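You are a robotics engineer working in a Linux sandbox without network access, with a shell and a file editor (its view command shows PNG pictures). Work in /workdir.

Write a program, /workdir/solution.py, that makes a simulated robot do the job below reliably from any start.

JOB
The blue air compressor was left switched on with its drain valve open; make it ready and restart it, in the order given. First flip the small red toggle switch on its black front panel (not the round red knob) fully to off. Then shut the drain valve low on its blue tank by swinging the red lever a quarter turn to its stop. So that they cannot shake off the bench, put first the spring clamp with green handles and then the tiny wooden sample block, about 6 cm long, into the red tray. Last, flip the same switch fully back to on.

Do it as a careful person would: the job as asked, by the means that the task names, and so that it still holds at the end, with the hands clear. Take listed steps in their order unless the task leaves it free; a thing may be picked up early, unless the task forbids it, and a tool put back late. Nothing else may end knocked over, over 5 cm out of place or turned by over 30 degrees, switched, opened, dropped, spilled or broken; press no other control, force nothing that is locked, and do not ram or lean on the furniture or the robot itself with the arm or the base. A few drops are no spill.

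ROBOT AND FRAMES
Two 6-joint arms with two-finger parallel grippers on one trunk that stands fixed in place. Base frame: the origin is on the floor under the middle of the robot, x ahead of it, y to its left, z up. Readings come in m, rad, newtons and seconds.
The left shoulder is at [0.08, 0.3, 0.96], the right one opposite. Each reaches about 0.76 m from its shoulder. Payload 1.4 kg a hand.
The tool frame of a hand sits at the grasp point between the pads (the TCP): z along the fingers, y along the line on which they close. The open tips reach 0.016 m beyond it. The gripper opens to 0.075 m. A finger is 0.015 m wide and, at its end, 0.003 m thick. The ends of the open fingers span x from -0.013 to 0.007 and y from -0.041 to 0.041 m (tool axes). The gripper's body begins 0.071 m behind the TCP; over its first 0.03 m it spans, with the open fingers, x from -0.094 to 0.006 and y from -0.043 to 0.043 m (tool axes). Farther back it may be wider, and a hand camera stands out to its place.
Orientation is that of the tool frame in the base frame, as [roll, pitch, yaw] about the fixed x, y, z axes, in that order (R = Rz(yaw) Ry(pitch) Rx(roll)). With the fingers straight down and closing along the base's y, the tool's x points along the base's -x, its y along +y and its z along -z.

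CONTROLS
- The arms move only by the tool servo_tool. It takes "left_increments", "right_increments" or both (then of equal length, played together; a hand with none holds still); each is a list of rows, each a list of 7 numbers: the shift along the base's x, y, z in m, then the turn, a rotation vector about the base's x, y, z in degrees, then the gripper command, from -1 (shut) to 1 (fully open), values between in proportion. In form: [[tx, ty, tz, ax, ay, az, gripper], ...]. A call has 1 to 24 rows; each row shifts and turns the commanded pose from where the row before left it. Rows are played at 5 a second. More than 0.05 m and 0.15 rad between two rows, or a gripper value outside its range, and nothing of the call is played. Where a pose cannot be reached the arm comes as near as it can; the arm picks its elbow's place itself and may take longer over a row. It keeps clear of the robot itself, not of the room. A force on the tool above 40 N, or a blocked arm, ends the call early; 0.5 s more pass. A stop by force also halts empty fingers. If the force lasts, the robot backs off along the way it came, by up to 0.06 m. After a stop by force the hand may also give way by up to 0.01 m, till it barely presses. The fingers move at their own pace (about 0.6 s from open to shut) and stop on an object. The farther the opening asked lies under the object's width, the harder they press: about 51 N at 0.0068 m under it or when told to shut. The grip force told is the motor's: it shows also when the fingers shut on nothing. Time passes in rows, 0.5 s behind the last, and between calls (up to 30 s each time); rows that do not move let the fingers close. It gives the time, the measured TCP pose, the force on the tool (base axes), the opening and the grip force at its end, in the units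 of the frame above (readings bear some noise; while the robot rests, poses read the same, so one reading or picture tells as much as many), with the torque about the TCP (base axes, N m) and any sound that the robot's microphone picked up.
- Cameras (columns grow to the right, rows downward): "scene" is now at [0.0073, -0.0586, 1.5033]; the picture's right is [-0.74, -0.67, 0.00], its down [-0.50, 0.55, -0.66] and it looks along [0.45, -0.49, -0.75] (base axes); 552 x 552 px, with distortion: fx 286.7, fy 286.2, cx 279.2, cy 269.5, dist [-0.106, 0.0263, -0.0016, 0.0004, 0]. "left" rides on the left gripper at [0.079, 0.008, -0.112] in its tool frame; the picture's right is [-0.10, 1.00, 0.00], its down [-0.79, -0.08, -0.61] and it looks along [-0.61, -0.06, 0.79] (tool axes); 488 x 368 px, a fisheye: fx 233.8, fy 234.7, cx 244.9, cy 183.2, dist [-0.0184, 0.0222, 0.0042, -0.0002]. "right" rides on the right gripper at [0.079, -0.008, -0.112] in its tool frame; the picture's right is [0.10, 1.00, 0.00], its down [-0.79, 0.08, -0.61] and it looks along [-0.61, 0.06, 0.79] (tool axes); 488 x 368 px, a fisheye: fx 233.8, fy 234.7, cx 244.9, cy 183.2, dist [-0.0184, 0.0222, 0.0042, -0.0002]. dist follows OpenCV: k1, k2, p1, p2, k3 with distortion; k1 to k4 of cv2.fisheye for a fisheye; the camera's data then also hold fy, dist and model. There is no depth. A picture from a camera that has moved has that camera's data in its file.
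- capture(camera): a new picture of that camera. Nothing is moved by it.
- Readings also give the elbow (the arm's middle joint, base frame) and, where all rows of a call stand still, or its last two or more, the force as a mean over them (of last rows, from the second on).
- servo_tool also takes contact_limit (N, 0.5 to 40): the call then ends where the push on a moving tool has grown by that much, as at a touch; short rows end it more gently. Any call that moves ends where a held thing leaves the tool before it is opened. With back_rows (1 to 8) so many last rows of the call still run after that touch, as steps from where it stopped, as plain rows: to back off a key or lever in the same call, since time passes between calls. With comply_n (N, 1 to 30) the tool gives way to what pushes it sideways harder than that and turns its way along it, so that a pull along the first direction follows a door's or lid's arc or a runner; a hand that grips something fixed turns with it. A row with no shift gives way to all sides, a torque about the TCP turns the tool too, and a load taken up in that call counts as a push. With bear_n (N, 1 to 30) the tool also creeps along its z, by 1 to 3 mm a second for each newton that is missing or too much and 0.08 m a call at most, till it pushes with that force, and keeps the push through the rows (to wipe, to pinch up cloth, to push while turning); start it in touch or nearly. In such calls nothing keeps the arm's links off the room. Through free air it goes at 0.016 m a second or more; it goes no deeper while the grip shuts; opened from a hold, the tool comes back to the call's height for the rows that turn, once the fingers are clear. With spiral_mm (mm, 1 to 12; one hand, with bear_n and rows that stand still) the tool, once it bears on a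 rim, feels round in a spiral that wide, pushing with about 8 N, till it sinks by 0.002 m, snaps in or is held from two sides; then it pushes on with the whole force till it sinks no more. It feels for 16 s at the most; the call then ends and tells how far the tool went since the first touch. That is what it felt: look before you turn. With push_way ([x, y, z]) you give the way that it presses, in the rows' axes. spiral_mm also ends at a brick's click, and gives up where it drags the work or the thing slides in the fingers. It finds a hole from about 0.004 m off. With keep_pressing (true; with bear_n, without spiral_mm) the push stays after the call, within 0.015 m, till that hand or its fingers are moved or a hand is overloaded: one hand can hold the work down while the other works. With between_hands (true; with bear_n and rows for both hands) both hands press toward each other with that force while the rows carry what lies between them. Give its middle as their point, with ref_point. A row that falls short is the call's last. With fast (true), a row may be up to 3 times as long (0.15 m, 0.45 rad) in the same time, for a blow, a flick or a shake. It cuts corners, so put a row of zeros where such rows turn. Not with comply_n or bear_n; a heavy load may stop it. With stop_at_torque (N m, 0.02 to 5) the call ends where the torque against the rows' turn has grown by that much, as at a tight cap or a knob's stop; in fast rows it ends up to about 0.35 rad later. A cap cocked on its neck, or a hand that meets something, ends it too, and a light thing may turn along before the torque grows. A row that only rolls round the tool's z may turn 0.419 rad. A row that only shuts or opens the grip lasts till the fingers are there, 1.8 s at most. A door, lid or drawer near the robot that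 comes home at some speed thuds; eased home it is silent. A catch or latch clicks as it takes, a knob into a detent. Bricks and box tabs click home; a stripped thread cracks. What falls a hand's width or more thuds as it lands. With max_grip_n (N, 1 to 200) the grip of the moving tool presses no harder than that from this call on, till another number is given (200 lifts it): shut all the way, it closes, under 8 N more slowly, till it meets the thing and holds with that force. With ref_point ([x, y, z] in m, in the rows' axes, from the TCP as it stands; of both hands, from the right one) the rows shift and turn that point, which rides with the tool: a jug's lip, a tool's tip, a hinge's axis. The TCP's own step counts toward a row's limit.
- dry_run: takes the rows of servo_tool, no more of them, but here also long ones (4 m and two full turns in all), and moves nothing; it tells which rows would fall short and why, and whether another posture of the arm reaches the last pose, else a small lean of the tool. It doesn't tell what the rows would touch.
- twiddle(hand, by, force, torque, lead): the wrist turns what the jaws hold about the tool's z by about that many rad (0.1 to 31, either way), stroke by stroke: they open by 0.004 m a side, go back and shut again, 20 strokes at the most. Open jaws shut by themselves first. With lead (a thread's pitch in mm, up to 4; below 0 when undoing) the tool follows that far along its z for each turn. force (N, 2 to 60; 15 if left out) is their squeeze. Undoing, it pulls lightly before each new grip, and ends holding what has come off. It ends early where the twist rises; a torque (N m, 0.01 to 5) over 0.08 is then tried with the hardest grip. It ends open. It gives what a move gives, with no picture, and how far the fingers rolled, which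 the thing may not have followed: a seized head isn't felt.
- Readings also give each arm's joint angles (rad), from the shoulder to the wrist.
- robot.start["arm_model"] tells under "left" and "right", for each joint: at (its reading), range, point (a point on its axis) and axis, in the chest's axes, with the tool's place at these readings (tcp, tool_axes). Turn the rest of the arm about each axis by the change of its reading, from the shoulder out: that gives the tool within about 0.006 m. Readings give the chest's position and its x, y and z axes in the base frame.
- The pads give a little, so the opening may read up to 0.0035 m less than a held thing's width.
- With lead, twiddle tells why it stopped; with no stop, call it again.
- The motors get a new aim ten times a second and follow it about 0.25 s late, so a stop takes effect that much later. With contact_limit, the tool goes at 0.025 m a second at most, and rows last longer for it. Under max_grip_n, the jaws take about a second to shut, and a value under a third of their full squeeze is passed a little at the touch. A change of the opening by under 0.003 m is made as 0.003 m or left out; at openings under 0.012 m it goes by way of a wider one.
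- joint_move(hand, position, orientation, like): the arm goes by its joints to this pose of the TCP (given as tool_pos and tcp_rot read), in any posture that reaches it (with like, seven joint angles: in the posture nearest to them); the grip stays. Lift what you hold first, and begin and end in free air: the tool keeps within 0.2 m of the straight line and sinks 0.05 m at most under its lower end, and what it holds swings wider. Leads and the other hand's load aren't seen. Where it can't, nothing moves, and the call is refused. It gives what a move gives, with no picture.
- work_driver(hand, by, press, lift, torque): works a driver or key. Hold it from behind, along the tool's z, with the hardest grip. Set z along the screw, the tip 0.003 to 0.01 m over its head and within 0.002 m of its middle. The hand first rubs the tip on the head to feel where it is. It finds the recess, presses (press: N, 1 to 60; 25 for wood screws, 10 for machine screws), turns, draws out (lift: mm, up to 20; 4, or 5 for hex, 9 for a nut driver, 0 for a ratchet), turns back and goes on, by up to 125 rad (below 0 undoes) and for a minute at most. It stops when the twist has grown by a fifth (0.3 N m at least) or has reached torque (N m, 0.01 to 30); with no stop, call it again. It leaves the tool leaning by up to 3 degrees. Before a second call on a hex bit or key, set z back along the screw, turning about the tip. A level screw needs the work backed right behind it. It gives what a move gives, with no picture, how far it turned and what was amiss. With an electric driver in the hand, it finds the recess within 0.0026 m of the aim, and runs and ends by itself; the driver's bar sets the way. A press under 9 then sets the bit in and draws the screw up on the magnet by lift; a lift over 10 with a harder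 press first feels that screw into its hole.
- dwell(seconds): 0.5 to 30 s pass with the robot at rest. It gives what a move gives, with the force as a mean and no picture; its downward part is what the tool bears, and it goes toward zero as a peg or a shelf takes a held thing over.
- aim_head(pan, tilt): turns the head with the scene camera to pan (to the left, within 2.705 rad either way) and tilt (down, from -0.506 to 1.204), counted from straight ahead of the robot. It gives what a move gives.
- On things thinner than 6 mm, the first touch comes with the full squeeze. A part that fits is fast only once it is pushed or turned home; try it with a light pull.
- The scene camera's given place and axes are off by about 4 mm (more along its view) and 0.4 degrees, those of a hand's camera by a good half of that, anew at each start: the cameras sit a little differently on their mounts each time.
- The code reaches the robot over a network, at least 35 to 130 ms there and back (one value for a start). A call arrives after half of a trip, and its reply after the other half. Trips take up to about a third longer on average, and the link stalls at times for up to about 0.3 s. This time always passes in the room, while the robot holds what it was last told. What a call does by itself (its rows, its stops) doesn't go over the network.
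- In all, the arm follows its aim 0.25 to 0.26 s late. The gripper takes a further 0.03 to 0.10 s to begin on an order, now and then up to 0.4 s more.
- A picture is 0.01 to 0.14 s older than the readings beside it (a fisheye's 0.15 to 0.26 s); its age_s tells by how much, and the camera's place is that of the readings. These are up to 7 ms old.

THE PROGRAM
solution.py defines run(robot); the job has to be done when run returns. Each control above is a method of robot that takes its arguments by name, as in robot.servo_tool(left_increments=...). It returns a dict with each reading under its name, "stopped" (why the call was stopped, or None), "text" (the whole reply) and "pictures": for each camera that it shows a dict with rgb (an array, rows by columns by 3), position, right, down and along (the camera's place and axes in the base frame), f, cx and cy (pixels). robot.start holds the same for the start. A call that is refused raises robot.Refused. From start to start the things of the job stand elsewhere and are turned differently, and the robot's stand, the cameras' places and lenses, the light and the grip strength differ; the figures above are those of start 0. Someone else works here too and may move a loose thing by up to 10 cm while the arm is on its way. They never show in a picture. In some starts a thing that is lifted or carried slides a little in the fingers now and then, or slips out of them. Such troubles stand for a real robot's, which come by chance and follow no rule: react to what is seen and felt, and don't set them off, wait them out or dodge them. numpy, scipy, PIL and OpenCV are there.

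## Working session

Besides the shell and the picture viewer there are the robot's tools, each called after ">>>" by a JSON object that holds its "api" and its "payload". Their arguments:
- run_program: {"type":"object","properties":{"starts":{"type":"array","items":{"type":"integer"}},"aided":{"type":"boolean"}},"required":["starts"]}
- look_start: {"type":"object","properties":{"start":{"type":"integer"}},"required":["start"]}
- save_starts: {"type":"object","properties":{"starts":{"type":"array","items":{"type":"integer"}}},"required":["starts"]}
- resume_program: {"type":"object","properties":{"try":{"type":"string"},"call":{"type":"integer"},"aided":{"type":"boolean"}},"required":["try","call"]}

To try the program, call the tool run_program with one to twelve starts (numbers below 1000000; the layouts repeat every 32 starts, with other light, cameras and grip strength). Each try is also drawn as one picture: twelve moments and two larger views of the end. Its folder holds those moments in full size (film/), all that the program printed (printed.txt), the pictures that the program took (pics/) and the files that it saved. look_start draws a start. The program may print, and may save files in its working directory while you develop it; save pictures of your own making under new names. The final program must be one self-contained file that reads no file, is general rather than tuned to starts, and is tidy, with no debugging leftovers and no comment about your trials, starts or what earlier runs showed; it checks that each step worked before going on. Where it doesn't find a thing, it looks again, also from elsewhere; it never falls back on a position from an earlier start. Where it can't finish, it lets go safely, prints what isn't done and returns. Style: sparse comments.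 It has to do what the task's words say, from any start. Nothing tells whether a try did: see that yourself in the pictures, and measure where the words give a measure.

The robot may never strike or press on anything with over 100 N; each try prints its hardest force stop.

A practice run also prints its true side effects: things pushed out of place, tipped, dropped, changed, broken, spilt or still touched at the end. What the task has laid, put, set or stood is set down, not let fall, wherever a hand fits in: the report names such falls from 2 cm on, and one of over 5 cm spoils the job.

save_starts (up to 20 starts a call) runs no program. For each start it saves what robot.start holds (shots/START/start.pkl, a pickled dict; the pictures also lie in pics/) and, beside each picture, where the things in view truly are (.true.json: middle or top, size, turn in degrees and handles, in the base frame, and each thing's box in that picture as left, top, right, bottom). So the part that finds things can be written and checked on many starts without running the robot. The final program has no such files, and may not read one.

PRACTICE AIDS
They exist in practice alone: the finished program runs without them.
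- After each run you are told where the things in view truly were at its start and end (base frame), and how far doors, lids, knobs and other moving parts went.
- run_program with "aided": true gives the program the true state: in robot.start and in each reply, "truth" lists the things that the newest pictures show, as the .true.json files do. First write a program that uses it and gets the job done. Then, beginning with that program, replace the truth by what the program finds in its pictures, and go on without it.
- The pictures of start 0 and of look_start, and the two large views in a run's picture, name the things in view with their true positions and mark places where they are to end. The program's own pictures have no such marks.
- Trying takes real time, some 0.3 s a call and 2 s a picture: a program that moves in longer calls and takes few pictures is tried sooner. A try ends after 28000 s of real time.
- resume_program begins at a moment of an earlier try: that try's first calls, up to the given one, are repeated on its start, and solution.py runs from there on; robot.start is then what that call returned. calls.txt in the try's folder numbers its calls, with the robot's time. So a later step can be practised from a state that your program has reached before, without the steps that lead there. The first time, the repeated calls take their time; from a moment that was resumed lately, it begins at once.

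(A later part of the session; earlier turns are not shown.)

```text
truly, at the start (base frame, m): compressor switch middle [0.681, -0.02, 1.064], turned to 24.0 degrees (shut -24.0, open 24.0); tank drain valve middle [0.687, 0.01, 0.951], turned to 90.0 degrees (shut 0.0, open 90.0); spring clamp middle [0.456, 0.108, 0.89], turned 47.0 degrees; reject tray middle [0.508, -0.145, 0.91], turned 90.0 degrees; oak sample middle [0.335, -0.146, 0.889], turned -42.0 degrees; newel block middle [0.48, 0.3, 0.924], turned -10.0 degrees; nailer trigger middle [0.444, -0.415, 0.906], slid to -0.0 (shut 0.0, open 0.006); brad nailer middle [0.487, -0.395, 0.906], turned 90.0 degrees; nailer safety nose middle [0.39, -0.292, 0.906], slid to -0.0 (shut 0.0, open 0.006); vise jaw middle [0.27, 0.6, 0.955], slid to 0.0493 (shut 0.0, open 0.1); spring clamp handle middle [0.491, 0.087, 0.89], turned to -0.0 degrees (shut 0.0, open 38.0); vise screw middle [0.201, 0.568, 0.888], turned to 3547.5 degrees (shut 0.0, open 7200.0); nailer magazine middle [0.51, -0.301, 0.904], slid to 0.0 (shut 0.0, open 0.11); hinges drawer middle [0.514, 0.393, 0.761], slid to 0.0 (shut 0.0, open 0.328); niche back middle [0.38, -0.75, 0.886], turned -93.0 degrees; safety valve ring middle [0.675, 0.17, 1.058], slid to -0.0 (shut 0.0, open 0.008)
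truly, at the end (base frame, m): compressor switch middle [0.681, -0.02, 1.064], turned to 24.0 degrees (shut -24.0, open 24.0); tank drain valve middle [0.688, -0.01, 0.931], turned to -0.0 degrees (shut 0.0, open 90.0); spring clamp middle [0.521, -0.152, 0.894], turned 76.0 degrees; reject tray middle [0.51, -0.142, 0.91], turned 90.0 degrees; oak sample middle [0.492, -0.083, 0.893], turned 90.0 degrees; vise jaw middle [0.27, 0.6, 0.955], slid to 0.0493 (shut 0.0, open 0.1); nailer trigger middle [0.444, -0.415, 0.906], slid to -0.0 (shut 0.0, open 0.006); brad nailer middle [0.487, -0.395, 0.906], turned 90.0 degrees; nailer safety nose middle [0.39, -0.292, 0.906], slid to -0.0 (shut 0.0, open 0.006); vise screw middle [0.201, 0.568, 0.888], turned to 3547.5 degrees (shut 0.0, open 7200.0); newel block middle [0.48, 0.3, 0.924], turned -10.0 degrees; nailer magazine middle [0.51, -0.301, 0.904], slid to 0.0 (shut 0.0, open 0.11); nailer magazine catch middle [0.575, -0.286, 0.906], turned to -0.0 degrees (shut 0.0, open 14.0); niche back middle [0.38, -0.75, 0.886], turned -93.0 degrees; staple gun lever middle [0.581, -0.804, 1.004], turned to -0.0 degrees (shut 0.0, open 24.0)
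truly, parts that move: compressor switch turns from -24 (shut) to 24 (open) degrees: 24 at the start, -24 to 24 on the way, 24 at the end; tank drain valve turns from 0 (shut) to 90 (open) degrees: 90 at the start, -0 to 90 on the way, -0 at the end; nailer trigger slides from 0 (shut) to 6 (open) mm: -0 at the start, -0 to -0 on the way, -0 at the end; nailer safety nose slides from 0 (shut) to 6 (open) mm: -0 at the start, -0 to -0 on the way, -0 at the end; vise jaw slides from 0 (shut) to 100 (open) mm: 49.3 at the start, 49.3 to 49.3 on the way, 49.3 at the end; spring clamp handle turns from 0 (shut) to 38 (open) degrees: -0 at the start, -0 to -0 on the way, -0 at the end; vise screw turns from 0 (shut) to 7200 (open) degrees: 3547.5 at the start, 3547.5 to 3547.5 on the way, 3547.5 at the end; nailer magazine slides from 0 (shut) to 110 (open) mm: 0 at the start, 0 to 0 on the way, 0 at the end
Done: switch off
Done: drain valve shut
Done: clamp into the tray
Done: block into the tray
Done: switch on

start 1108: the program ran to its end; ended at 311 s after 180 calls; force stops 0; side effects: none; picture: runs/052_start1108/film.png
truly, at the start (base frame, m): compressor switch middle [0.731, 0.13, 1.064], turned to 24.0 degrees (shut -24.0, open 24.0); tank drain valve middle [0.737, 0.16, 0.951], turned to 90.0 degrees (shut 0.0, open 90.0); spring clamp middle [0.366, 0.176, 0.89], turned -102.0 degrees; reject tray middle [0.558, 0.005, 0.91], turned 90.0 degrees; oak sample middle [0.416, 0.046, 0.889], turned -142.0 degrees; nailer trigger middle [0.494, -0.265, 0.906], slid to -0.0 (shut 0.0, open 0.006); brad nailer middle [0.537, -0.245, 0.906], turned 90.0 degrees; spring clamp handle middle [0.326, 0.175, 0.89], turned to -0.0 degrees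 (shut 0.0, open 38.0); nailer safety nose middle [0.44, -0.142, 0.906], slid to -0.0 (shut 0.0, open 0.006); newel block middle [0.53, 0.45, 0.924], turned -10.0 degrees; nailer magazine middle [0.56, -0.151, 0.904], slid to 0.0 (shut 0.0, open 0.11); niche back middle [0.43, -0.6, 0.886], turned -93.0 degrees; hinges drawer middle [0.564, 0.543, 0.761], slid to 0.0 (shut 0.0, open 0.328); nailer magazine catch middle [0.625, -0.136, 0.906], turned to -0.0 degrees (shut 0.0, open 14.0); pulls drawer middle [0.564, -0.073, 0.761], slid to 0.0 (shut 0.0, open 0.328)
truly, at the end (base frame, m): compressor switch middle [0.731, 0.13, 1.064], turned to 24.0 degrees (shut -24.0, open 24.0); tank drain valve middle [0.738, 0.14, 0.931], turned to -0.0 degrees (shut 0.0, open 90.0); spring clamp middle [0.598, 0.022, 0.894], turned -61.0 degrees; reject tray middle [0.558, 0.005, 0.91], turned 90.0 degrees; oak sample middle [0.527, -0.057, 0.893], turned 180.0 degrees; vise jaw middle [0.32, 0.75, 0.955], slid to 0.0493 (shut 0.0, open 0.1); vise screw middle [0.251, 0.718, 0.888], turned to 3547.5 degrees (shut 0.0, open 7200.0); brad nailer middle [0.537, -0.245, 0.906], turned 90.0 degrees; nailer trigger middle [0.494, -0.265, 0.906], slid to -0.0 (shut 0.0, open 0.006); niche back middle [0.43, -0.6, 0.886], turned -93.0 degrees; staple gun lever middle [0.631, -0.654, 1.004], turned to -0.0 degrees (shut 0.0, open 24.0); newel block middle [0.53, 0.45, 0.924], turned -10.0 degrees; nailer safety nose middle [0.44, -0.142, 0.906], slid to -0.0 (shut 0.0, open 0.006); staple gun middle [0.63, -0.658, 0.927], turned -100.0 degrees; nailer magazine middle [0.56, -0.151, 0.904], slid to 0.0 (shut 0.0, open 0.11)
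truly, parts that move: compressor switch turns from -24 (shut) to 24 (open) degrees: 24 at the start, -24 to 24 on the way, 24 at the end; tank drain valve turns from 0 (shut) to 90 (open) degrees: 90 at the start, -0 to 90 on the way, -0 at the end; nailer trigger slides from 0 (shut) to 6 (open) mm: -0 at the start, -0 to -0 on the way, -0 at the end; spring clamp handle turns from 0 (shut) to 38 (open) degrees: -0 at the start, -0 to -0 on the way, -0 at the end; nailer safety nose slides from 0 (shut) to 6 (open) mm: -0 at the start, -0 to -0 on the way, -0 at the end; nailer magazine slides from 0 (shut) to 110 (open) mm: 0 at the start, 0 to 0 on the way, 0 at the end; hinges drawer slides from 0 (shut) to 328 (open) mm: 0 at the start, 0 to 0 on the way, 0 at the end; nailer magazine catch turns from 0 (shut) to 14 (open) degrees: -0 at the start, -0 to -0 on the way, -0 at the end
Done: switch off
Done: drain valve shut
Done: clamp into the tray
Done: block into the tray
Done: switch on

start 1109: the program ran to its end; ended at 362 s after 204 calls; force stops 0; side effects: none; picture: runs/052_start1109/film.png
truly, at the start (base frame, m): compressor switch middle [0.681, -0.02, 1.064], turned to 24.0 degrees (shut -24.0, open 24.0); tank drain valve middle [0.687, 0.01, 0.951], turned to 90.0 degrees (shut 0.0, open 90.0); spring clamp middle [0.489, 0.123, 0.89], turned 151.0 degrees; reject tray middle [0.508, -0.145, 0.91], turned 90.0 degrees; oak sample middle [0.353, -0.149, 0.889], turned -166.0 degrees; newel block middle [0.48, 0.3, 0.924], turned -10.0 degrees; nailer trigger middle [0.444, -0.415, 0.906], slid to -0.0 (shut 0.0, open 0.006); brad nailer middle [0.487, -0.395, 0.906], turned 90.0 degrees; nailer safety nose middle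 [0.39, -0.292, 0.906], slid to -0.0 (shut 0.0, open 0.006); spring clamp handle middle [0.501, 0.161, 0.89], turned to -0.0 degrees (shut 0.0, open 38.0); vise jaw middle [0.27, 0.6, 0.955], slid to 0.0493 (shut 0.0, open 0.1); vise screw middle [0.201, 0.568, 0.888], turned to 3547.5 degrees (shut 0.0, open 7200.0); nailer magazine middle [0.51, -0.301, 0.904], slid to 0.0 (shut 0.0, open 0.11); niche back middle [0.38, -0.75, 0.886], turned -93.0 degrees; hinges drawer middle [0.514, 0.393, 0.761], slid to 0.0 (shut 0.0, open 0.328); safety valve ring middle [0.675, 0.17, 1.058], slid to -0.0 (shut 0.0, open 0.008)
truly, at the end (base frame, m): compressor switch middle [0.681, -0.02, 1.064], turned to 24.0 degrees (shut -24.0, open 24.0); tank drain valve middle [0.687, -0.009, 0.931], turned to -0.0 degrees (shut 0.0, open 90.0); spring clamp middle [0.516, -0.142, 0.894], turned -120.0 degrees; reject tray middle [0.508, -0.145, 0.91], turned 90.0 degrees; oak sample middle [0.54, -0.199, 0.893], turned -120.0 degrees; vise jaw middle [0.27, 0.6, 0.955], slid to 0.0493 (shut 0.0, open 0.1); nailer trigger middle [0.444, -0.415, 0.906], slid to -0.0 (shut 0.0, open 0.006); brad nailer middle [0.487, -0.395, 0.906], turned 90.0 degrees; vise screw middle [0.201, 0.568, 0.888], turned to 3547.5 degrees (shut 0.0, open 7200.0); nailer safety nose middle [0.39, -0.292, 0.906], slid to -0.0 (shut 0.0, open 0.006); newel block middle [0.48, 0.3, 0.924], turned -10.0 degrees; nailer magazine middle [0.51, -0.301, 0.904], slid to 0.0 (shut 0.0, open 0.11); nailer magazine catch middle [0.575, -0.286, 0.906], turned to -0.0 degrees (shut 0.0, open 14.0); niche back middle [0.38, -0.75, 0.886], turned -93.0 degrees; staple gun lever middle [0.581, -0.804, 1.004], turned to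 -0.0 degrees (shut 0.0, open 24.0)
truly, parts that move: compressor switch turns from -24 (shut) to 24 (open) degrees: 24 at the start, -24 to 24 on the way, 24 at the end; tank drain valve turns from 0 (shut) to 90 (open) degrees: 90 at the start, -0 to 90 on the way, -0 at the end; nailer trigger slides from 0 (shut) to 6 (open) mm: -0 at the start, -0 to -0 on the way, -0 at the end; nailer safety nose slides from 0 (shut) to 6 (open) mm: -0 at the start, -0 to -0 on the way, -0 at the end; spring clamp handle turns from 0 (shut) to 38 (open) degrees: -0 at the start, -0 to -0 on the way, -0 at the end; vise jaw slides from 0 (shut) to 100 (open) mm: 49.3 at the start, 49.3 to 49.3 on the way, 49.3 at the end; vise screw turns from 0 (shut) to 7200 (open) degrees: 3547.5 at the start, 3547.5 to 3547.5 on the way, 3547.5 at the end; nailer magazine slides from 0 (shut) to 110 (open) mm: 0 at the start, 0 to 0 on the way, 0 at the end
Done: switch off
Done: drain valve shut
Done: clamp into the tray
Done: block into the tray
Done: switch on

start 1110: the program ran to its end; ended at 482 s after 248 calls; force stops 0; side effects: none; picture: runs/052_start1110/film.png
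truly, at the start (base frame, m): compressor switch middle [0.731, 0.03, 1.064], turned to 24.0 degrees (shut -24.0, open 24.0); tank drain valve middle [0.737, 0.06, 0.951], turned to 90.0 degrees (shut 0.0, open 90.0); spring clamp middle [0.47, 0.172, 0.89], turned 70.0 degrees; reject tray middle [0.558, -0.095, 0.91], turned 90.0 degrees; oak sample middle [0.411, 0.042, 0.889], turned -19.0 degrees; nailer safety nose middle [0.44, -0.242, 0.906], slid to -0.0 (shut 0.0, open 0.006); brad nailer middle [0.537, -0.345, 0.906], turned 90.0 degrees; newel block middle [0.53, 0.35, 0.924], turned -10.0 degrees; spring clamp handle middle [0.51, 0.167, 0.89], turned to -0.0 degrees (shut 0.0, open 38.0); nailer magazine middle [0.56, -0.251, 0.904], slid to 0.0 (shut 0.0, open 0.11); pulls drawer middle [0.564, -0.173, 0.761], slid to 0.0 (shut 0.0, open 0.328); hinges drawer middle [0.564, 0.443, 0.761], slid to 0.0 (shut 0.0, open 0.328); nailer magazine catch middle [0.625, -0.236, 0.906], turned to -0.0 degrees (shut 0.0, open 14.0); niche back middle [0.43, -0.7, 0.886], turned -93.0 degrees
truly, at the end (base frame, m): compressor switch middle [0.731, 0.03, 1.064], turned to 24.0 degrees (shut -24.0, open 24.0); tank drain valve middle [0.738, 0.04, 0.931], turned to -0.0 degrees (shut 0.0, open 90.0); spring clamp middle [0.6, -0.088, 0.894], turned -91.0 degrees; reject tray middle [0.558, -0.095, 0.91], turned 90.0 degrees; oak sample middle [0.514, -0.134, 0.893], turned -90.0 degrees; vise jaw middle [0.32, 0.65, 0.955], slid to 0.0493 (shut 0.0, open 0.1); vise screw middle [0.251, 0.618, 0.888], turned to 3547.5 degrees (shut 0.0, open 7200.0); nailer trigger middle [0.494, -0.365, 0.906], slid to -0.0 (shut 0.0, open 0.006); brad nailer middle [0.537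, -0.345, 0.906], turned 90.0 degrees; nailer safety nose middle [0.44, -0.242, 0.906], slid to -0.0 (shut 0.0, open 0.006); newel block middle [0.53, 0.35, 0.924], turned -10.0 degrees; niche back middle [0.43, -0.7, 0.886], turned -93.0 degrees; nailer magazine middle [0.56, -0.251, 0.904], slid to 0.0 (shut 0.0, open 0.11); staple gun lever middle [0.631, -0.754, 1.004], turned to -0.0 degrees (shut 0.0, open 24.0); nailer magazine catch middle [0.625, -0.236, 0.906], turned to -0.0 degrees (shut 0.0, open 14.0)
truly, parts that move: compressor switch turns from -24 (shut) to 24 (open) degrees: 24 at the start, -24 to 24 on the way, 24 at the end; tank drain valve turns from 0 (shut) to 90 (open) degrees: 90 at the start, -0 to 90 on the way, -0 at the end; nailer safety nose slides from 0 (shut) to 6 (open) mm: -0 at the start, -0 to -0 on the way, -0 at the end; spring clamp handle turns from 0 (shut) to 38 (open) degrees: -0 at the start, -0 to -0 on the way, -0 at the end; nailer magazine slides from 0 (shut) to 110 (open) mm: 0 at the start, 0 to 0 on the way, 0 at the end; pulls drawer slides from 0 (shut) to 328 (open) mm: 0 at the start, 0 to 0 on the way, 0 at the end; hinges drawer slides from 0 (shut) to 328 (open) mm: 0 at the start, 0 to 0 on the way, 0 at the end; nailer magazine catch turns from 0 (shut) to 14 (open) degrees: -0 at the start, -0 to -0 on the way, -0 at the end
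Done: switch off
Done: drain valve shut
Done: clamp into the tray
Done: block into the tray
Trouble: the switch cannot be made out
Trouble: the switch cannot be made out
Trouble: the switch cannot be made out
Trouble: the switch cannot be made out
Not done: switch on

start 1111: the program ran to its end; ended at 360 s after 207 calls; force stops 0; side effects: none; picture: runs/052_start1111/film.png
truly, at the start (base frame, m): compressor switch middle [0.731, -0.07, 1.064], turned to 24.0 degrees (shut -24.0, open 24.0); tank drain valve middle [0.737, -0.04, 0.951], turned to 90.0 degrees (shut 0.0, open 90.0); spring clamp middle [0.539, 0.054, 0.89], turned -118.0 degrees; reject tray middle [0.558, -0.195, 0.91], turned 90.0 degrees; oak sample middle [0.387, 0.019, 0.889], turned -122.0 degrees; vise screw middle [0.251, 0.518, 0.888], turned to 3547.5 degrees (shut 0.0, open 7200.0); newel block middle [0.53, 0.25, 0.924], turned -10.0 degrees; brad nailer middle [0.537, -0.445, 0.906], turned 90.0 degrees; nailer magazine middle [0.56, -0.351, 0.904], slid to 0.0 (shut 0.0, open 0.11); vise jaw middle [0.32, 0.55, 0.955], slid to 0.0493 (shut 0.0, open 0.1); pulls drawer middle [0.564, -0.273, 0.761], slid to 0.0 (shut 0.0, open 0.328); hinges drawer middle [0.564, 0.343, 0.761], slid to 0.0 (shut 0.0, open 0.328); spring clamp handle middle [0.5, 0.064, 0.89], turned to -0.0 degrees (shut 0.0, open 38.0)
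truly, at the end (base frame, m): compressor switch middle [0.731, -0.07, 1.064], turned to 24.0 degrees (shut -24.0, open 24.0); tank drain valve middle [0.738, -0.06, 0.931], turned to -0.0 degrees (shut 0.0, open 90.0); spring clamp middle [0.606, -0.189, 0.894], turned -91.0 degrees; reject tray middle [0.558, -0.192, 0.91], turned 89.0 degrees; oak sample middle [0.516, -0.229, 0.893], turned -90.0 degrees; vise jaw middle [0.32, 0.55, 0.955], slid to 0.0493 (shut 0.0, open 0.1); vise screw middle [0.251, 0.518, 0.888], turned to 3547.5 degrees (shut 0.0, open 7200.0); nailer trigger middle [0.494, -0.465, 0.906], slid to -0.0 (shut 0.0, open 0.006); brad nailer middle [0.537, -0.445, 0.906], turned 90.0 degrees; nailer safety nose middle [0.44, -0.342, 0.906], slid to -0.0 (shut 0.0, open 0.006); nailer magazine middle [0.56, -0.351, 0.904], slid to 0.0 (shut 0.0, open 0.11); newel block middle [0.53, 0.25, 0.924], turned -10.0 degrees; niche back middle [0.43, -0.8, 0.886], turned -93.0 degrees; nailer magazine catch middle [0.625, -0.336, 0.906], turned to -0.0 degrees (shut 0.0, open 14.0); mixing cup middle [0.42, 0.86, 0.93], turned -90.0 degrees
truly, parts that move: compressor switch turns from -24 (shut) to 24 (open) degrees: 24 at the start, -24 to 24 on the way, 24 at the end; tank drain valve turns from 0 (shut) to 90 (open) degrees: 90 at the start, -0 to 90 on the way, -0 at the end; vise screw turns from 0 (shut) to 7200 (open) degrees: 3547.5 at the start, 3547.5 to 3547.5 on the way, 3547.5 at the end; nailer magazine slides from 0 (shut) to 110 (open) mm: 0 at the start, 0 to 0 on the way, 0 at the end; vise jaw slides from 0 (shut) to 100 (open) mm: 49.3 at the start, 49.3 to 49.3 on the way, 49.3 at the end; pulls drawer slides from 0 (shut) to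 328 (open) mm: 0 at the start, 0 to 0 on the way, 0 at the end; hinges drawer slides from 0 (shut) to 328 (open) mm: 0 at the start, 0 to 0 on the way, 0 at the end; spring clamp handle turns from 0 (shut) to 38 (open) degrees: -0 at the start, -0 to -0 on the way, -0 at the end
Done: switch off
Done: drain valve shut
Done: clamp into the tray
Done: block into the tray
Done: switch on
```

```bash
cd /workdir; cmp solution.py dev/final_v4.py && echo same; ls runs | tail -5; ls runs/052_start1110; cat runs/052_start1110/printed.txt; ls runs/052_start1110/pics | sort -n | tail -30
```

```text
same
052_start1107
052_start1108
052_start1109
052_start1110
052_start1111
calls.txt
film
film.png
pics
printed.txt
solution.py
Done: switch off
Done: drain valve shut
Done: clamp into the tray
Done: block into the tray
Trouble: the switch cannot be made out
Trouble: the switch cannot be made out
Trouble: the switch cannot be made out
Trouble: the switch cannot be made out
Not done: switch on
228_scene.json
228_scene.png
231_scene.json
231_scene.png
236_left.json
236_left.png
239_left.json
239_left.png
242_left.json
242_left.png
248_scene.json
248_scene.png
251_scene.json
251_scene.png
256_left.json
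256_left.png
259_left.json
259_left.png
262_left.json
262_left.png
267_scene.json
267_scene.png
270_scene.json
270_scene.png
275_left.json
275_left.png
278_left.json
278_left.png
281_left.json
281_left.png
```

```bash
cd /workdir; cat dev/parts/70_controls*; cat dev/t73.py; cat dev/fake.py
```

```text
# The arms are too soft to push switch or lever over, but they twist well: each is pinched and turned about its axis.

class Control(NamedTuple):
    name: str
    part: int
    ends: tuple
    slack: float  # how near to an end it must be seen
    snaps: bool
    pivot: np.ndarray
    axis: tuple
    points: tuple  # where the handle points at angle 0
    radius: float  # where it is pinched
    size: tuple  # its length and width between the pads
    pad: float  # how far beyond the TCP the pads take it
    lead: float  # how far the jaws may be turned ahead of it
    box: tuple
    pitches: tuple
    rolls: tuple


SWITCH = Control('switch', 0, (-SWITCH_THROW, SWITCH_THROW), 12 * DEG, True, SWITCH_PIVOT, (0, 1, 0), (-1, 0, 0),
                 0.016, (0.02, 0.007), 0.008, 27 * DEG, PADDLE_BOX, range(-20, 21, 2), range(-95, -84, 5))
VALVE = Control('valve', 1, (0.0, np.pi / 2), 4 * DEG, False, VALVE_PIVOT, (-1, 0, 0), (0, -1, 0),
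                0.0185, (0.05, 0.0124), 0.006, 82 * DEG, LEVER_BOX, (6, 8, 10, 12, *range(16, 33, 4)), range(-112, -69, 6))
STAND_OFF = 0.055


def plan_stroke(world, control, goal, most_lead, blocked):
    """The arm, opening, turning axis and poses (p, R) of the best stroke toward `goal`, unlike those that were blocked."""
    pose, angle = world.poses['compressor'], np.clip(world.angles[control.part], *control.ends)
    frame, pivot = rot(2, pose[2]), placed(control.pivot, pose)
    along = frame @ Rotation.from_rotvec(angle * np.array(control.axis)).apply(control.points)
    axis = frame @ control.axis * (1 if goal > np.mean(control.ends) else -1)
    yaw, pitch, roll, swivel = np.array(list(itertools.product(
        range(-35, 26, 5), control.pitches, control.rolls, (0, 1)))).T
    R = frame @ tool_rot(yaw * DEG, pitch * DEG, roll * DEG)
    lead = wrap(np.arctan2(-R[..., 1] @ along, R[..., 1] @ np.cross(axis, along)) - 0.7, np.pi) + 0.7
    askew = np.abs(R[..., 1] @ axis)
    keep = (lead > 0) & (lead < most_lead) & (askew < 0.37)
    dislike = 3 * askew ** 2 + (yaw * DEG) ** 2 + 0.2 * swivel
    dislike += sum(short(Rotation.from_matrix(R @ other.T).magnitude(), 0.25) for other in blocked)
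    R, lead, swivel, dislike = (values[keep, None] for values in (R, lead, swivel, dislike))
    openings = np.minimum(0.074, 0.004 * np.round((np.c_[np.sin(lead), np.cos(lead)] @ control.size + 0.022) / 0.004))
    turns = np.arange(0, abs(goal - angle) + 0.27, 0.1)
    if control.snaps:  # the squeeze draws the paddle in line with the jaws, and it goes the last bit by itself
        dislike = dislike + 10 * np.maximum(abs(goal - angle) - 0.15 - turns - lead, 0) + turns
    else:
        dislike = dislike + 3 * (turns[-1] - turns)
    swing = Rotation.from_rotvec(turns[:, None] * axis).as_matrix()
    # The handle can swivel between the pads, which lets the fingers keep their heading.
    heading = apply(np.swapaxes(swing @ R, -1, -2), R[..., 2])
    R = swing @ R @ rot(1, swivel * np.arctan2(heading[..., 0], heading[..., 2]))
    p = pivot + control.radius * swing @ along - R @ [-0.002, 0, control.pad]
    best = (np.inf,)
    for arm in world.arms:
        q, spare = arm.solve(p, R)[0], arm.solve(*shifted(p, R, pose, world.seen_from.get(arm, pose)))[1]
        back, spare_back = arm.solve(p - STAND_OFF * R[..., 2], R)
        fine = np.cumprod((spare > 0.03) & (spare_back > 0.03), 1) > 0
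        cost = np.full(fine.shape, np.inf)
        for opening in np.unique(openings[fine[:, 0]]):
            these = fine & (openings == opening)[:, None]
            fingers, rest, height = np.min([arm.gaps(j[these], opening, world.poses, [control.box])
                                            for j in (q, (q + back) / 2, back)], 0)
            margin = np.min([fingers, rest - 0.004, height - 0.006], 0)
            cost[these] = np.select([margin > 0, margin > -0.004], [0, 10], np.inf) + short(spare[these], 0.2)
            cost[these] += arm.shunned(back[these])
            cost[these] += 3 * short(rest, 0.025) + 3 * short(height, 0.022) + 2 * short(fingers, 0.006)
        cost = np.maximum.accumulate(cost, 1) + dislike
        cost[:, :2] = np.inf
        k, last = np.unravel_index(cost.argmin(), cost.shape)
        if cost[k, last] < best[0]:
            opening = openings[k]  # dev
            best = cost[k, last], arm, openings[k], axis, p[k, :last + 1], R[k, :last + 1]
            note = 'stroke %s %s from %.0f: cost %.2f ypr %s sw %d lead %.0f turn %.0f open %.3f gaps %s' % (control.name, arm.side, angle / DEG, cost[k, last], np.round(Rotation.from_matrix(frame.T @ R[k, 0] @ LEVEL.T).as_euler('ZYX', degrees=True)), swivel[k, 0], lead[k, 0] / DEG, turns[last] / DEG, opening, np.round(np.min(arm.gaps(q[k, :last + 1], opening, world.poses, [control.box]), 1) * 1000))  # dev
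    if best[0] == np.inf and control.pad < 0.01:  # the very tips of the fingers reach a little farther
        return plan_stroke(world, control._replace(pad=0.01), goal, most_lead, blocked)
    if best[0] == np.inf:
        raise Trouble('the %s is out of reach' % control.name)
    trace(note)  # dev
    return best[1:]


def twist(arm, stroke, axis, limit):
    """Takes a pinched handle through the stroke's joint angles. True if it would not follow."""
    start = arm.read - stroke[0]
    for count, (before, q) in enumerate(zip(stroke, stroke[1:])):
        if count > 2 and q[2] < 0.33:  # near full stretch the hand does not keep its course
            break
        moved = arm.play([start + q + np.clip(q - before, -1.3 * arm.FRICTION, 1.3 * arm.FRICTION)], step=0.02)
        behind = Rotation.from_matrix(arm.chain.fk(arm.aim)[1] @ arm.chain.fk(arm.read)[1].T).as_rotvec() @ axis
        trace('  twist %.3f' % behind, 'width', arm.width, 'lag', np.round((arm.aim - arm.read) * 1000), arm.force)  # dev
        if behind > limit or not moved:
            return True
    return False


def set_control(world, control, goal):
    """Turns a control to one of its ends, stroke by stroke, until the hand camera shows it there."""
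    twist_limit, most_lead, blocked = 0.125, control.lead, []
    for _ in range(14):
        if control.snaps and abs(world.angles[control.part] - goal) < control.slack:
            world.angles[control.part] = -goal
        angle, planned = world.angles[control.part], world.poses['compressor']
        arm, opening, axis, places, axes = plan_stroke(world, control, goal, most_lead, blocked)

        def joints(back=0.0):
            p, R = shifted(places, axes, planned, world.poses['compressor'])
            return arm.solve(p - back * R[..., 2], R)[0]

        def inspect():
            for back in (0.0, 0.03, -0.02):
                if back:
                    arm.go(joints(STAND_OFF + back)[0])
                if world.look_at_panel(arm)[control.part]:
                    return world.angles[control.part]
            raise Trouble('the %s cannot be made out' % control.name)

        world.employ(arm)
        arm.set_grip(opening)
        arm.travel(joints(STAND_OFF)[0], world.poses)
        if abs(inspect() - angle) > 0.3:
            if abs(world.angles[control.part] - goal) < control.slack:
                return
            continue
        free = arm.go(joints(0.031)[0], within=0.005)
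        world.look_at_panel(arm)
        in_reach = arm.solve(*shifted(places[0], axes[0], planned, world.poses['compressor']))[1] > -0.15
        if not (free and in_reach and arm.close_in(lambda back: joints(back)[0])):
            arm.draw_back(0.03)
            blocked.append(axes[0])
            continue
        arm.open_to(0.0, max_grip_n=200)
        trace('pinched', arm.width, 'force', arm.force)  # dev
        first = arm.pose()[1]
        stalled = arm.width > 0.003 and twist(arm, joints(), axis, twist_limit)
        turned = Rotation.from_matrix(arm.pose()[1] @ first.T).as_rotvec() @ axis
        arm.play([arm.read])
        arm.open_to(min(arm.width + 0.018, opening))
        if control.snaps:
            arm.draw_back(0.006)
            arm.press(4.5 * np.sign(goal) * UP)
            trace('pressed', np.round((arm.aim - arm.read) * 1000), arm.force)  # dev
            arm.set_grip(opening)
            arm.play([arm.read])
        arm.draw_back(0.045)
        arm.recover()
        arm.go(joints(STAND_OFF)[0])
        world.angles[control.part] = goal if control.snaps else max(angle - turned, goal)
        left = (inspect() - goal) * np.sign(np.mean(control.ends) - goal)
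        # A long stroke may end just short of the stop; a short one is turned well past it.
        if left < (control.slack if control.snaps or abs(angle - goal) < 0.2 else 0.5 * DEG):
            return
        twist_limit = min(twist_limit + 0.03 * stalled, 0.2)
        most_lead = max(most_lead - 0.15 * control.snaps, 0.15)
    raise Trouble('the %s did not get to its stop' % control.name)
from fake import *
World.confirm=lambda s,n:True
def prep():
    r=Fake('048_start1058'); w=World(r); lib.TRUE.update(true_poses(truth(1058))); lib.VERB=0
    r.park(w); r.show(w,'009_scene'); pose=find_compressor(w.overview(w.centre),compressor_shape(*w.angles))
    w.poses['compressor'],w.centre=pose,placed(np.array([-0.26,-0.03,0]),pose)[:2]
    r.park(w); r.show(w,'014_scene'); v=w.overview(w.centre); w.get_bearings(v); w.mind_timber(w.eye)
    for n in FORMS: w.spot(v,w.looks_of(n),.62)
    for f,wd in (('018_left',.03),('021_left',.03),('102_left',.03)):
        a=r.show(w,f,wd); w.look_at_panel(a)
    r.park(w); r.show(w,'108_scene'); v=w.overview(w.centre); w.get_bearings(v); w.spot(v,w.looks_of('clamp'),.62)
    for f in ('113_right','117_right'):
        a=r.show(w,f,.069); w.look_down(a,w.looks_of('clamp'),w.poses['clamp'])
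    lib.VERB=1; w.handled.add('clamp'); w.poses.pop('clamp'); w.setbacks=1
    r.park(w); r.show(w,'134_scene'); v=w.overview(w.centre); w.get_bearings(v); w.spot(v,w.looks_of('clamp'),.62)
    return r,w
def table(w):
    thing=w.forms['clamp'].level(); free,options=tray_places(w,thing),ways(w,thing)
    taking=np.array([way.pick(w)[0] for way in options]); laying=np.array([way.landings(w,*free)[1].min(initial=np.inf) for way in options])
    print('  options',len(options),'takeable',np.isfinite(taking).sum(),'layable',np.isfinite(laying).sum(),'both',np.isfinite(taking+laying).sum())
    for k in taking.argsort()[:6]:
        o=options[k]
        if np.isfinite(taking[k]): print('    ',o.arm.side,o.grip.middle,'head %.0f lean %.0f tilt %.0f take %.2f lay %.2f'%(o.heading/DEG,o.lean/DEG,o.tilt/DEG,taking[k],laying[k]))
if __name__=='__main__':
  r,w=prep(); SN.clear()
  for f,wd in (('139_right',.0),('146_left',.03),('152_right',.0),('158_left',.03),('164_right',0.),('168_right',0.)):
    r.park(w); a=r.show(w,f,wd); print(f); w.look_down(a,w.looks_of('clamp'),w.poses['clamp'],0.17); print('  pose',w.poses['clamp'],'tray',w.poses['tray']); table(w); w.setbacks+=1
    try: plan_carry(w,'clamp',True)
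    except Exception as e: print('  ',repr(e)[:80])
  tile(SN,3,'/tmp/m4.png')
# replays the pictures of a final-build run through the World
from lib import *
import lib
class Fake:
    def __init__(s,run):
        s.dir=glob.glob('/workdir/runs/%s*'%run)[0]; n=int(s.dir.split('start')[1])
        s.start=start(n); s.cur=dict(s.start)
    def show(s,w,name,width=None):
        s.pic=loadpic(s.dir+'/pics/'+name); s.cam=name.split('_')[1]
        if s.cam!='scene':
            a=w.arms[s.cam=='right']; v=View(s.pic); R=v.R@a.camera.R.T; p=v.p-R@a.camera.p
            s.cur[s.cam+'_tool_pos']=p; s.cur[s.cam+'_tcp_rot']=Rotation.from_matrix(R).as_euler('xyz')
            if width is not None: s.cur[s.cam+'_width']=width
            a.note(s.cur); return a
    def park(s,w):
        for a in w.arms: a.read=w.rest(a)-a.error
    def dwell(s,**k): return s.cur
    def aim_head(s,**k): return s.cur
    def capture(s,**k): return {'pictures':{s.cam:s.pic}}
SN=[]
def snapper(view,shapes,tag): SN.append(draw(view,[s for s in shapes if len(s)],1))
lib.snap=snapper
```

```bash
cd /workdir; ls runs/052_start1110/pics | grep png | sort -n | tr '\n' ' '; cat dev/parts/60_world*; cat dev/parts/90_run*; cat dev/mont.py
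```

```text
000_left.png 000_right.png 000_scene.png 009_scene.png 012_scene.png 016_left.png 019_left.png 023_left.png 043_left.png 047_left.png 050_left.png 073_left.png 077_left.png 080_left.png 102_left.png 108_scene.png 113_left.png 120_left.png 142_left.png 148_right.png 152_right.png 162_right.png 172_right.png 176_scene.png 180_right.png 184_right.png 198_right.png 200_right.png 211_right.png 217_left.png 220_left.png 223_left.png 228_scene.png 231_scene.png 236_left.png 239_left.png 242_left.png 248_scene.png 251_scene.png 256_left.png 259_left.png 262_left.png 267_scene.png 270_scene.png 275_left.png 278_left.png 281_left.png 

class World:
    """What is known of the bench: poses (x, y, yaw) of its things and the angles of switch and lever."""

    def __init__(self, robot):
        self.robot, self.arms = robot, [Arm(self, robot, side) for side in ('left', 'right')]
        self.poses, self.forms, self.angles = {}, {}, np.array([SWITCH_THROW, np.pi / 2])
        self.seen_from = {}  # each arm finds the compressor a few millimetres elsewhere
        self.hunch = False  # the block's place rests on a poor sight of it
        self.refuted = []  # places where the head camera saw a thing and the hand camera did not
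        self.failed = {name: [] for name in FORMS}  # poses at which a thing did not come to lie flat
        self.mended = dict.fromkeys(FORMS, 0)  # how often a thing in the tray was to be taken up again
        self.handled, self.laid, self.setbacks = set(), set(), 0
        self.edge, self.timber_score = -1.0, 0.66
        self.eye = self.without_arms(View(robot.start['pictures']['scene']))
        self.centre = self.eye.onto_level(self.eye.p + self.eye.R[:, 2], BENCH)

    def rest(self, arm):
        """A posture high up and off to the side of the work."""
        dx, dy = self.centre - arm.chain.base[:2]
        return np.array([np.clip(np.arctan2(dy, dx) + arm.sign * 70 * DEG, -1.6, 1.6), -0.5, 1.75, 0.55, 0, 0])

    def wake(self):
        for arm in self.arms:
            p, R = arm.pose()
            lifted = arm.solve(p + np.linspace(0, max(BENCH + 0.1 - p[2], 0), 3)[1:, None] * UP, R)[0]
            arm.go(*lifted, arm.raised(lifted[-1], 0.12), np.r_[arm.q[0], self.rest(arm)[1:]], self.rest(arm))

    def employ(self, arm):
        """Parks all arms but this one."""
        for other in self.arms:
            if other is not arm and np.abs(other.q - self.rest(other)).max() > 0.25:
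                other.travel(self.rest(other), self.poses)

    def overview(self, spot):
        """A picture of the head camera, aimed at a spot on the bench."""
        self.robot.aim_head(pan=float(np.arctan2(spot[1], spot[0])),
                            tilt=float(min(np.arctan2(self.eye.p[2] - BENCH, np.hypot(*spot)), 1.2)))
        self.robot.dwell(seconds=0.5)
        return self.without_arms(View(self.robot.capture(camera='scene')['pictures']['scene']))

    def without_arms(self, view):
        for arm in self.arms:
            view = arm.hidden_in(view)
        return view

    def survey(self):
        """Finds compressor and tray with the head camera, and the timber that stands in the way."""
        first, self.seen_from = self.centre, {}
        for turn in (0.0, 0.3, -0.3, 0.7, -0.7, 1.2, -1.2):
            self.centre = rot(2, turn)[:2, :2] @ first
            self.employ(None)
            pose = find_compressor(self.overview(self.centre), compressor_shape(*self.angles))
            if pose is None:
                continue
            self.poses['compressor'], self.centre = pose, placed(np.array([-0.26, -0.03, 0]), pose)[:2]
            self.employ(None)
            view = self.overview(rot(2, turn / 2)[:2, :2] @ self.centre)
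            if self.get_bearings(view):
                self.mind_timber(self.eye)
                for name in FORMS:
                    self.spot(view, self.looks_of(name), 0.62)
                return
        raise Trouble('compressor and tray were not found')

    def get_bearings(self, view):
        """Places compressor, bench edge, tray and timber by a picture of the head camera. False if it shows no tray."""
        shape, old = compressor_shape(*self.angles), self.poses['compressor']
        self.shift_to(refine(lambda x: (view, at_pose(shape, x)), old, old, (0.02, 0.02, 0.05)))
        self.edge = bench_edge(view, self.poses['compressor'])
        if not self.spot(view, [TRAY], 0.6):
            return False
        self.mind_timber(view)
        return True

    def shift_to(self, compressor):
        """The things keep their places to the compressor when a camera sees that a little elsewhere."""
        shift = (compressor - self.poses['compressor']) * [1, 1, 0]
        self.poses = {name: pose + shift for name, pose in self.poses.items()} | {'compressor': compressor}

    def mind_timber(self, view):
        if self.timber_score < 0.8:
            self.timber_score = self.spot(view, [TIMBER], self.timber_score) or self.timber_score

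    def looks_of(self, name):
        return FORMS[name] if name in self.handled else FORMS[name][:1]

    def keep(self, thing, pose, score=1.0):
        if thing.name == 'block':
            self.hunch = score < 0.8
        if thing is TRAY and 'tray' in self.poses:
            for name in FORMS.keys() & self.poses:
                if self.in_tray(self.poses[name]):
                    self.poses[name] = self.poses[name] + [*(pose - self.poses['tray'])[:2], 0]
        self.forms[thing.name], self.poses[thing.name] = thing, pose
        if thing.name == 'clamp' and 'block' in self.poses and distance(np.r_[self.poses['block'][:2], BENCH], {'clamp': pose}) <= 0:
            del self.poses['block']

    def others(self, *names):
        """The parts of the things on the bench but these."""
        shapes = {key: thing.shape for key, thing in self.forms.items() if key not in names}
        shapes['compressor'] = [(None, HOUSING), (None, TANK)]
        return [placed(corners, self.poses[key]) for key in shapes.keys() & self.poses for _, corners in shapes[key]]

    def in_tray(self, places, slack=0.0):
        x, y, yaw = self.poses['tray']
        return (np.abs((places[..., :2] - [x, y]) @ rot(2, yaw)[:2, :2]) - slack < TRAY_FLOOR_HALF).all(-1)

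    def from_edge(self, places):
        x, y, yaw = self.poses['compressor']
        return (places[..., :2] - [x, y]) @ [np.cos(yaw), np.sin(yaw)] - self.edge

    def floor(self, pose):
        return TRAY_FLOOR * self.in_tray(pose)

    def edges(self, thing, pose):
        """The parts of a thing that it is fitted by, raised if it lies in the tray."""
        lift = self.floor(pose) * UP if thing.grips else 0.0
        return [(channel, corners + lift) for channel, corners in thing.shape[:thing.known_by]]

    def propped(self, thing, pose):
        """Whether a pose is clearly tipped, and such that the thing could rest in it against another."""
        corners = placed(thing.corners(), pose)
        points = np.linspace(corners[:, None], corners[None], 5).reshape(-1, 3)
        low, high = corners[:, 2].min() - BENCH, corners[:, 2].max() - BENCH
        return (-0.012 < low < TRAY_TOP + 0.012 and high > 0.035 and abs(thing.tip[1]) < 70 * DEG and
                distance(points, self.poses, [thing.name]).min() < 0.015)

    def belief(self, view, thing, pose, trusted=False):
        """The rating of a thing at a pose, without what stands in front of it; 0 where it cannot be."""
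        if self.from_edge(pose) < 0:
            return 0.0
        if not thing.grips:
            return rating(view, thing, pose)
        ends = placed(np.vstack([np.vstack([c, c.mean(0)]) for _, c in self.edges(thing, pose)]), pose)
        if thing.tip and not self.propped(thing, pose):
            return 0.0
        sight = (view.p - ends) / np.linalg.norm(view.p - ends, axis=1, keepdims=True)
        rays = ends + np.arange(0, 0.12, 0.004)[:, None, None] * sight
        screens = [placed(piece, self.poses[name]) for name in self.forms.keys() & self.poses.keys() - {thing.name, 'block'}
                   for ranges, outside in box_distances(rays, name, self.poses[name]) if outside.min() < 0
                   for piece in pieces(*ranges)]
        view = view.without(screens + self.others(thing.name, 'tray', 'timber', 'block'), 0)
        return rating(view, thing, pose, self.floor(pose), trusted)

    def spot(self, view, forms, least, not_at=()):
        """Looks for a thing all over the work place. Its rating, or 0 if it is not found."""
        name, found = forms[0].name, [(0.0, 0.0, None, None)]
        beyond = [] if view.fisheye else [placed(box((self.edge - 0.02, self.edge - 0.3), (y, y + 0.1), (0,)),
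                                                 self.poses['compressor']) for y in np.arange(-0.5, 0.5, 0.1)]
        areas = [(view.without(beyond + (self.others(name) if name != 'tray' else []), 1), self.centre, 0.36)]
        if forms[0].grips:
            areas.append((view.without(self.others(name, 'tray'), 0), self.poses['tray'][:2], 0.12))
        for rank, thing in enumerate(forms):
            for part, centre, reach in areas:
                for pose in candidates(part, thing, centre, reach, 0.12):
                    pose = fitted(part, self.edges(thing, pose), pose)
                    if all(np.hypot(*(pose - p)[:2]) > 0.03 for p in not_at):
                        score = self.belief(part, thing, pose)
                        far = max(np.hypot(*(pose[:2] - self.centre)) - 0.25, 0)
                        found.append((score - far - 0.1 * (rank > 0) if score > least else 0.0, score, thing, pose))
            if max(entry[0] for entry in found) > 0.7:
                break
        merit, score, thing, pose = max(found, key=lambda entry: entry[0])
        trace('spot', name, np.round(sorted((f[0] for f in found), reverse=True)[:4], 2), versus(name, pose))  # dev
        if merit > 0:
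            self.keep(thing, pose, score)
            snap(view, [at_pose(thing.shape, pose)], name)  # dev
        return score if merit > 0 else 0.0

    def landmarks(self, arm, views, with_tray):
        """The known things that a hand's picture shows, and the arm's error as measured by them."""
        compressor = at_pose(compressor_shape(*self.angles), self.poses['compressor'])[2:]
        for marks in [at_pose(TRAY.shape, self.poses['tray']) + compressor] * with_tray + [compressor]:
            if match(views(arm.error), marks)[1].sum() > 0.35:
                error = arm.measured(views, marks)
                clear, sight = match(views(error), marks)
                sure = clear @ sight > 1.2 if marks is compressor else clear[0] > 0.75 and sight[0] > 0.3
                if sure and np.abs((error - arm.error) / arm.DOUBT).max() < 3:
                    return marks, error
        return [], arm.error

    def look_down(self, arm, forms, near, reach=0.13):
        """Looks for a thing with the hand camera, and measures the arm's error by it and by its neighbours."""
        views, name = arm.look(), forms[0].name
        marks, error = self.landmarks(arm, views, name != 'tray')
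        searched = views(error).without(self.others(name, 'tray', 'clamp', 'block'), 2)
        trusted = not self.hunch and all(np.hypot(*(near - place)[:2]) > 0.03 for place in self.refuted)

        def fit(thing, pose, doubt=(0.006, 0.006, 0.06), reach=22 if name == 'tray' else 10, marks=marks, error=error):
            guess, doubt = np.r_[error, pose, thing.tip], np.r_[arm.DOUBT, doubt, (0.3, 0.3, 0.02)[:len(thing.tip)]]
            x = refine(lambda x: (views(x[:6]), at_pose(self.edges(thing.tipped(x[9:]), pose), x[6:9]) + marks),
                       guess, guess, doubt, [r for r in (45, 30, 22, 15, 10, 7, 5, 3, 2) if r <= reach])
            thing, x = thing.tipped(x[9:]), x[:9]
            close = np.hypot(*(x[6:8] - near[:2])) < 0.025
            expected = close and abs(wrap(x[8] - near[2], thing.period)) < 0.2
            score = self.belief(views(x[:6]), thing, x[6:], close and trusted) + 0.15 * expected
            fits.append((score - 0.1 * (thing is not forms[0]) - 0.05 * (not marks), score, thing, x))

        def best():
            return max(fits, key=lambda entry: entry[0])[1:]

        fits, known = [], self.forms.get(name, forms[0])
        fit(known, near)
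        if name == 'tray' and best()[0] < 0.9:
            fit(TRAY, near, marks=[], error=arm.measured(views, at_pose(TRAY.shape, near)))
        if name == 'clamp' and best()[0] < 1:
            fit(known, near, reach=45)
            fit(known, near, reach=22, marks=[], error=arm.error)
        for thing in forms:
            if best()[0] < (1.0 if thing.tip else 0.85):
                for pose in candidates(searched, thing, near[:2], reach, 0.045):
                    fit(thing, pose, (0.05, 0.05, 0.5))
        score, thing, x = best()
        if score < (0.8 if name == 'block' and (self.hunch or np.hypot(*(x[6:8] - near[:2])) > 0.025) else 0.62):
            trace('look', name, 'NOT SEEN %.2f' % score); snap(views(error), [marks] * bool(marks), 'miss')  # dev
            return False
        x[8] = near[2] + wrap(x[8] - near[2], thing.period)
        trace('look', name, arm.side, '%.2f' % score, np.round(np.array(thing.tip) * [57, 57, 1000][:len(thing.tip)]), 'EDGE' * (thing is CLAMP_ON_EDGE), 'marks %d' % len(marks), np.round(x[:6] * 1000), 'dp', np.round((arm.chain.fk(arm.read + x[:6])[0] - arm.chain.fk(arm.read)[0]) * 1000), 'change', np.round((x[6:] - near) * [1000, 1000, 57]), versus(name, x[6:]))  # dev
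        snap(views(x[:6]), [at_pose(self.edges(thing, x[6:]), x[6:]) + marks], name)  # dev
        arm.error = x[:6]
        self.keep(thing, x[6:])
        self.mind_timber(views(arm.error))
        return True

    def look_over(self, name, near):
        """Looks for a thing from above a place, with the hand that gets there best."""
        (cost, q), arm = min(((arm.lookout(near[:2], self.poses), arm) for arm in self.arms), key=lambda o: o[0][0])
        trace('lookout', arm.side, '%.2f' % cost, np.round(q, 2))  # dev
        if cost > 4:
            return False
        self.employ(arm)
        arm.travel(q, self.poses)
        return self.look_down(arm, self.looks_of(name), near, 0.17)

    def confirm(self, name):
        """Looks from above for a thing whose place is in doubt, and strikes that place off if it is not there."""
        if not self.look_over(name, self.poses[name]):
            self.refuted.append(self.poses.pop(name))
        return name in self.poses

    def look_at_panel(self, arm):
        """Measures the arm's error against the compressor, and reads switch and lever."""
        views, guess = arm.look(), np.r_[0.8 * arm.error, self.poses['compressor'], self.angles]
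        doubt = np.r_[arm.DOUBT, 0.006, 0.006, 0.02, 0.4, 0.4]

        def model(x):
            return views(x[:6]), at_pose(compressor_shape(*x[9:]), x[6:9])

        def fit(marks):
            x = refine(model, np.r_[arm.measured(views, marks), guess[6:]], guess, doubt, (12, 8, 6, 4))
            for part, control in enumerate((SWITCH, VALVE)):
                trials = [np.r_[x[:9 + part], angle, x[10 + part:]] for angle in np.linspace(*control.ends, 13)]
                x = max(trials, key=lambda trial: redness(*model(trial), part))
            x = refine(model, x, np.r_[guess[:9], x[9:]], doubt, (5, 4, 3, 2))
            return x, *match(*model(x))
        shape = model(guess)[1]
        for marks in (shape[2:], shape, shape[:5]):
            x, clear, sight = fit(marks)
            if clear.sum() > 3.3:
                break
        snap(model(x)[0], [model(x)[1]], 'panel')  # dev
        trace('panel', arm.side, np.round(x[:6] * 1000), 'dp', np.round((arm.chain.fk(arm.read + x[:6])[0] - arm.chain.fk(arm.read)[0]) * 1000), 'angles', np.round(x[9:] / DEG, 1), 'true', now('compressor switch'), now('tank drain valve'), np.round(clear, 1), np.round(sight[:2], 1))  # dev
        if clear.sum() <= 3.3:
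            return np.zeros(2, bool)
        read = (clear[:2] > 0.55) & (sight[:2] > 0.4)
        arm.error, self.angles = x[:6], np.where(read, x[9:], self.angles)
        self.shift_to(x[6:9])
        self.seen_from[arm] = x[6:9]
        return read


def run(robot):
    world = World(robot)
    steps = [('switch off', set_control, SWITCH, -SWITCH_THROW), ('drain valve shut', set_control, VALVE, 0.0),
             ('clamp into the tray', put_in_tray, 'clamp'), ('block into the tray', put_in_tray, 'clamp', 'block'),
             ('switch on', set_control, SWITCH, SWITCH_THROW)]
    world.wake()
    for _ in range(4):
        try:
            let_go(world)
            world.survey()
            while steps:
                label, action, *arguments = steps[0]
                action(world, *arguments)
                print('Done:', label)
                steps.pop(0)
            break
        except (Trouble, robot.Refused, ValueError, LookupError) as trouble:
            trace('TROUBLE', __import__('traceback').format_exc())  # dev
            print('Trouble:', trouble)
    try:
        let_go(world)
        world.employ(None)
    except (Trouble, robot.Refused) as trouble:
        print('Trouble:', trouble)
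    if steps:
        print('Not done:', ', '.join(step[0] for step in steps))
import sys,cv2,numpy as np,os
# usage: mont.py out cols scale files...
out=sys.argv[1]; cols=int(sys.argv[2]); sc=float(sys.argv[3]); ims=[]
for f in sys.argv[4:]:
    crop=None
    if ':' in f: f,c=f.split(':'); crop=list(map(int,c.split(',')))
    im=cv2.imread(f)
    if crop: im=im[crop[1]:crop[3],crop[0]:crop[2]]
    im=cv2.resize(im,None,fx=sc,fy=sc,interpolation=cv2.INTER_CUBIC if sc>1 else cv2.INTER_AREA)
    cv2.putText(im,'/'.join(f.split('/')[-3::2])[-28:],(4,14),0,0.5,(0,255,255),1)
    ims.append(im)
H=max(i.shape[0] for i in ims); W=max(i.shape[1] for i in ims)
rows=(len(ims)+cols-1)//cols
M=np.zeros((rows*H,cols*W,3),np.uint8)
for k,i in enumerate(ims): M[k//cols*H:k//cols*H+i.shape[0],k%cols*W:k%cols*W+i.shape[1]]=i
cv2.imwrite(out,M)
```

>>> {"api": "save_starts", "payload": {"starts": [1110,1105]}}

```text
shots/1110: start.pkl, pics/000_scene.true.json, pics/000_right.true.json, pics/000_left.true.json
shots/1105: start.pkl, pics/000_scene.true.json, pics/000_right.true.json, pics/000_left.true.json
```

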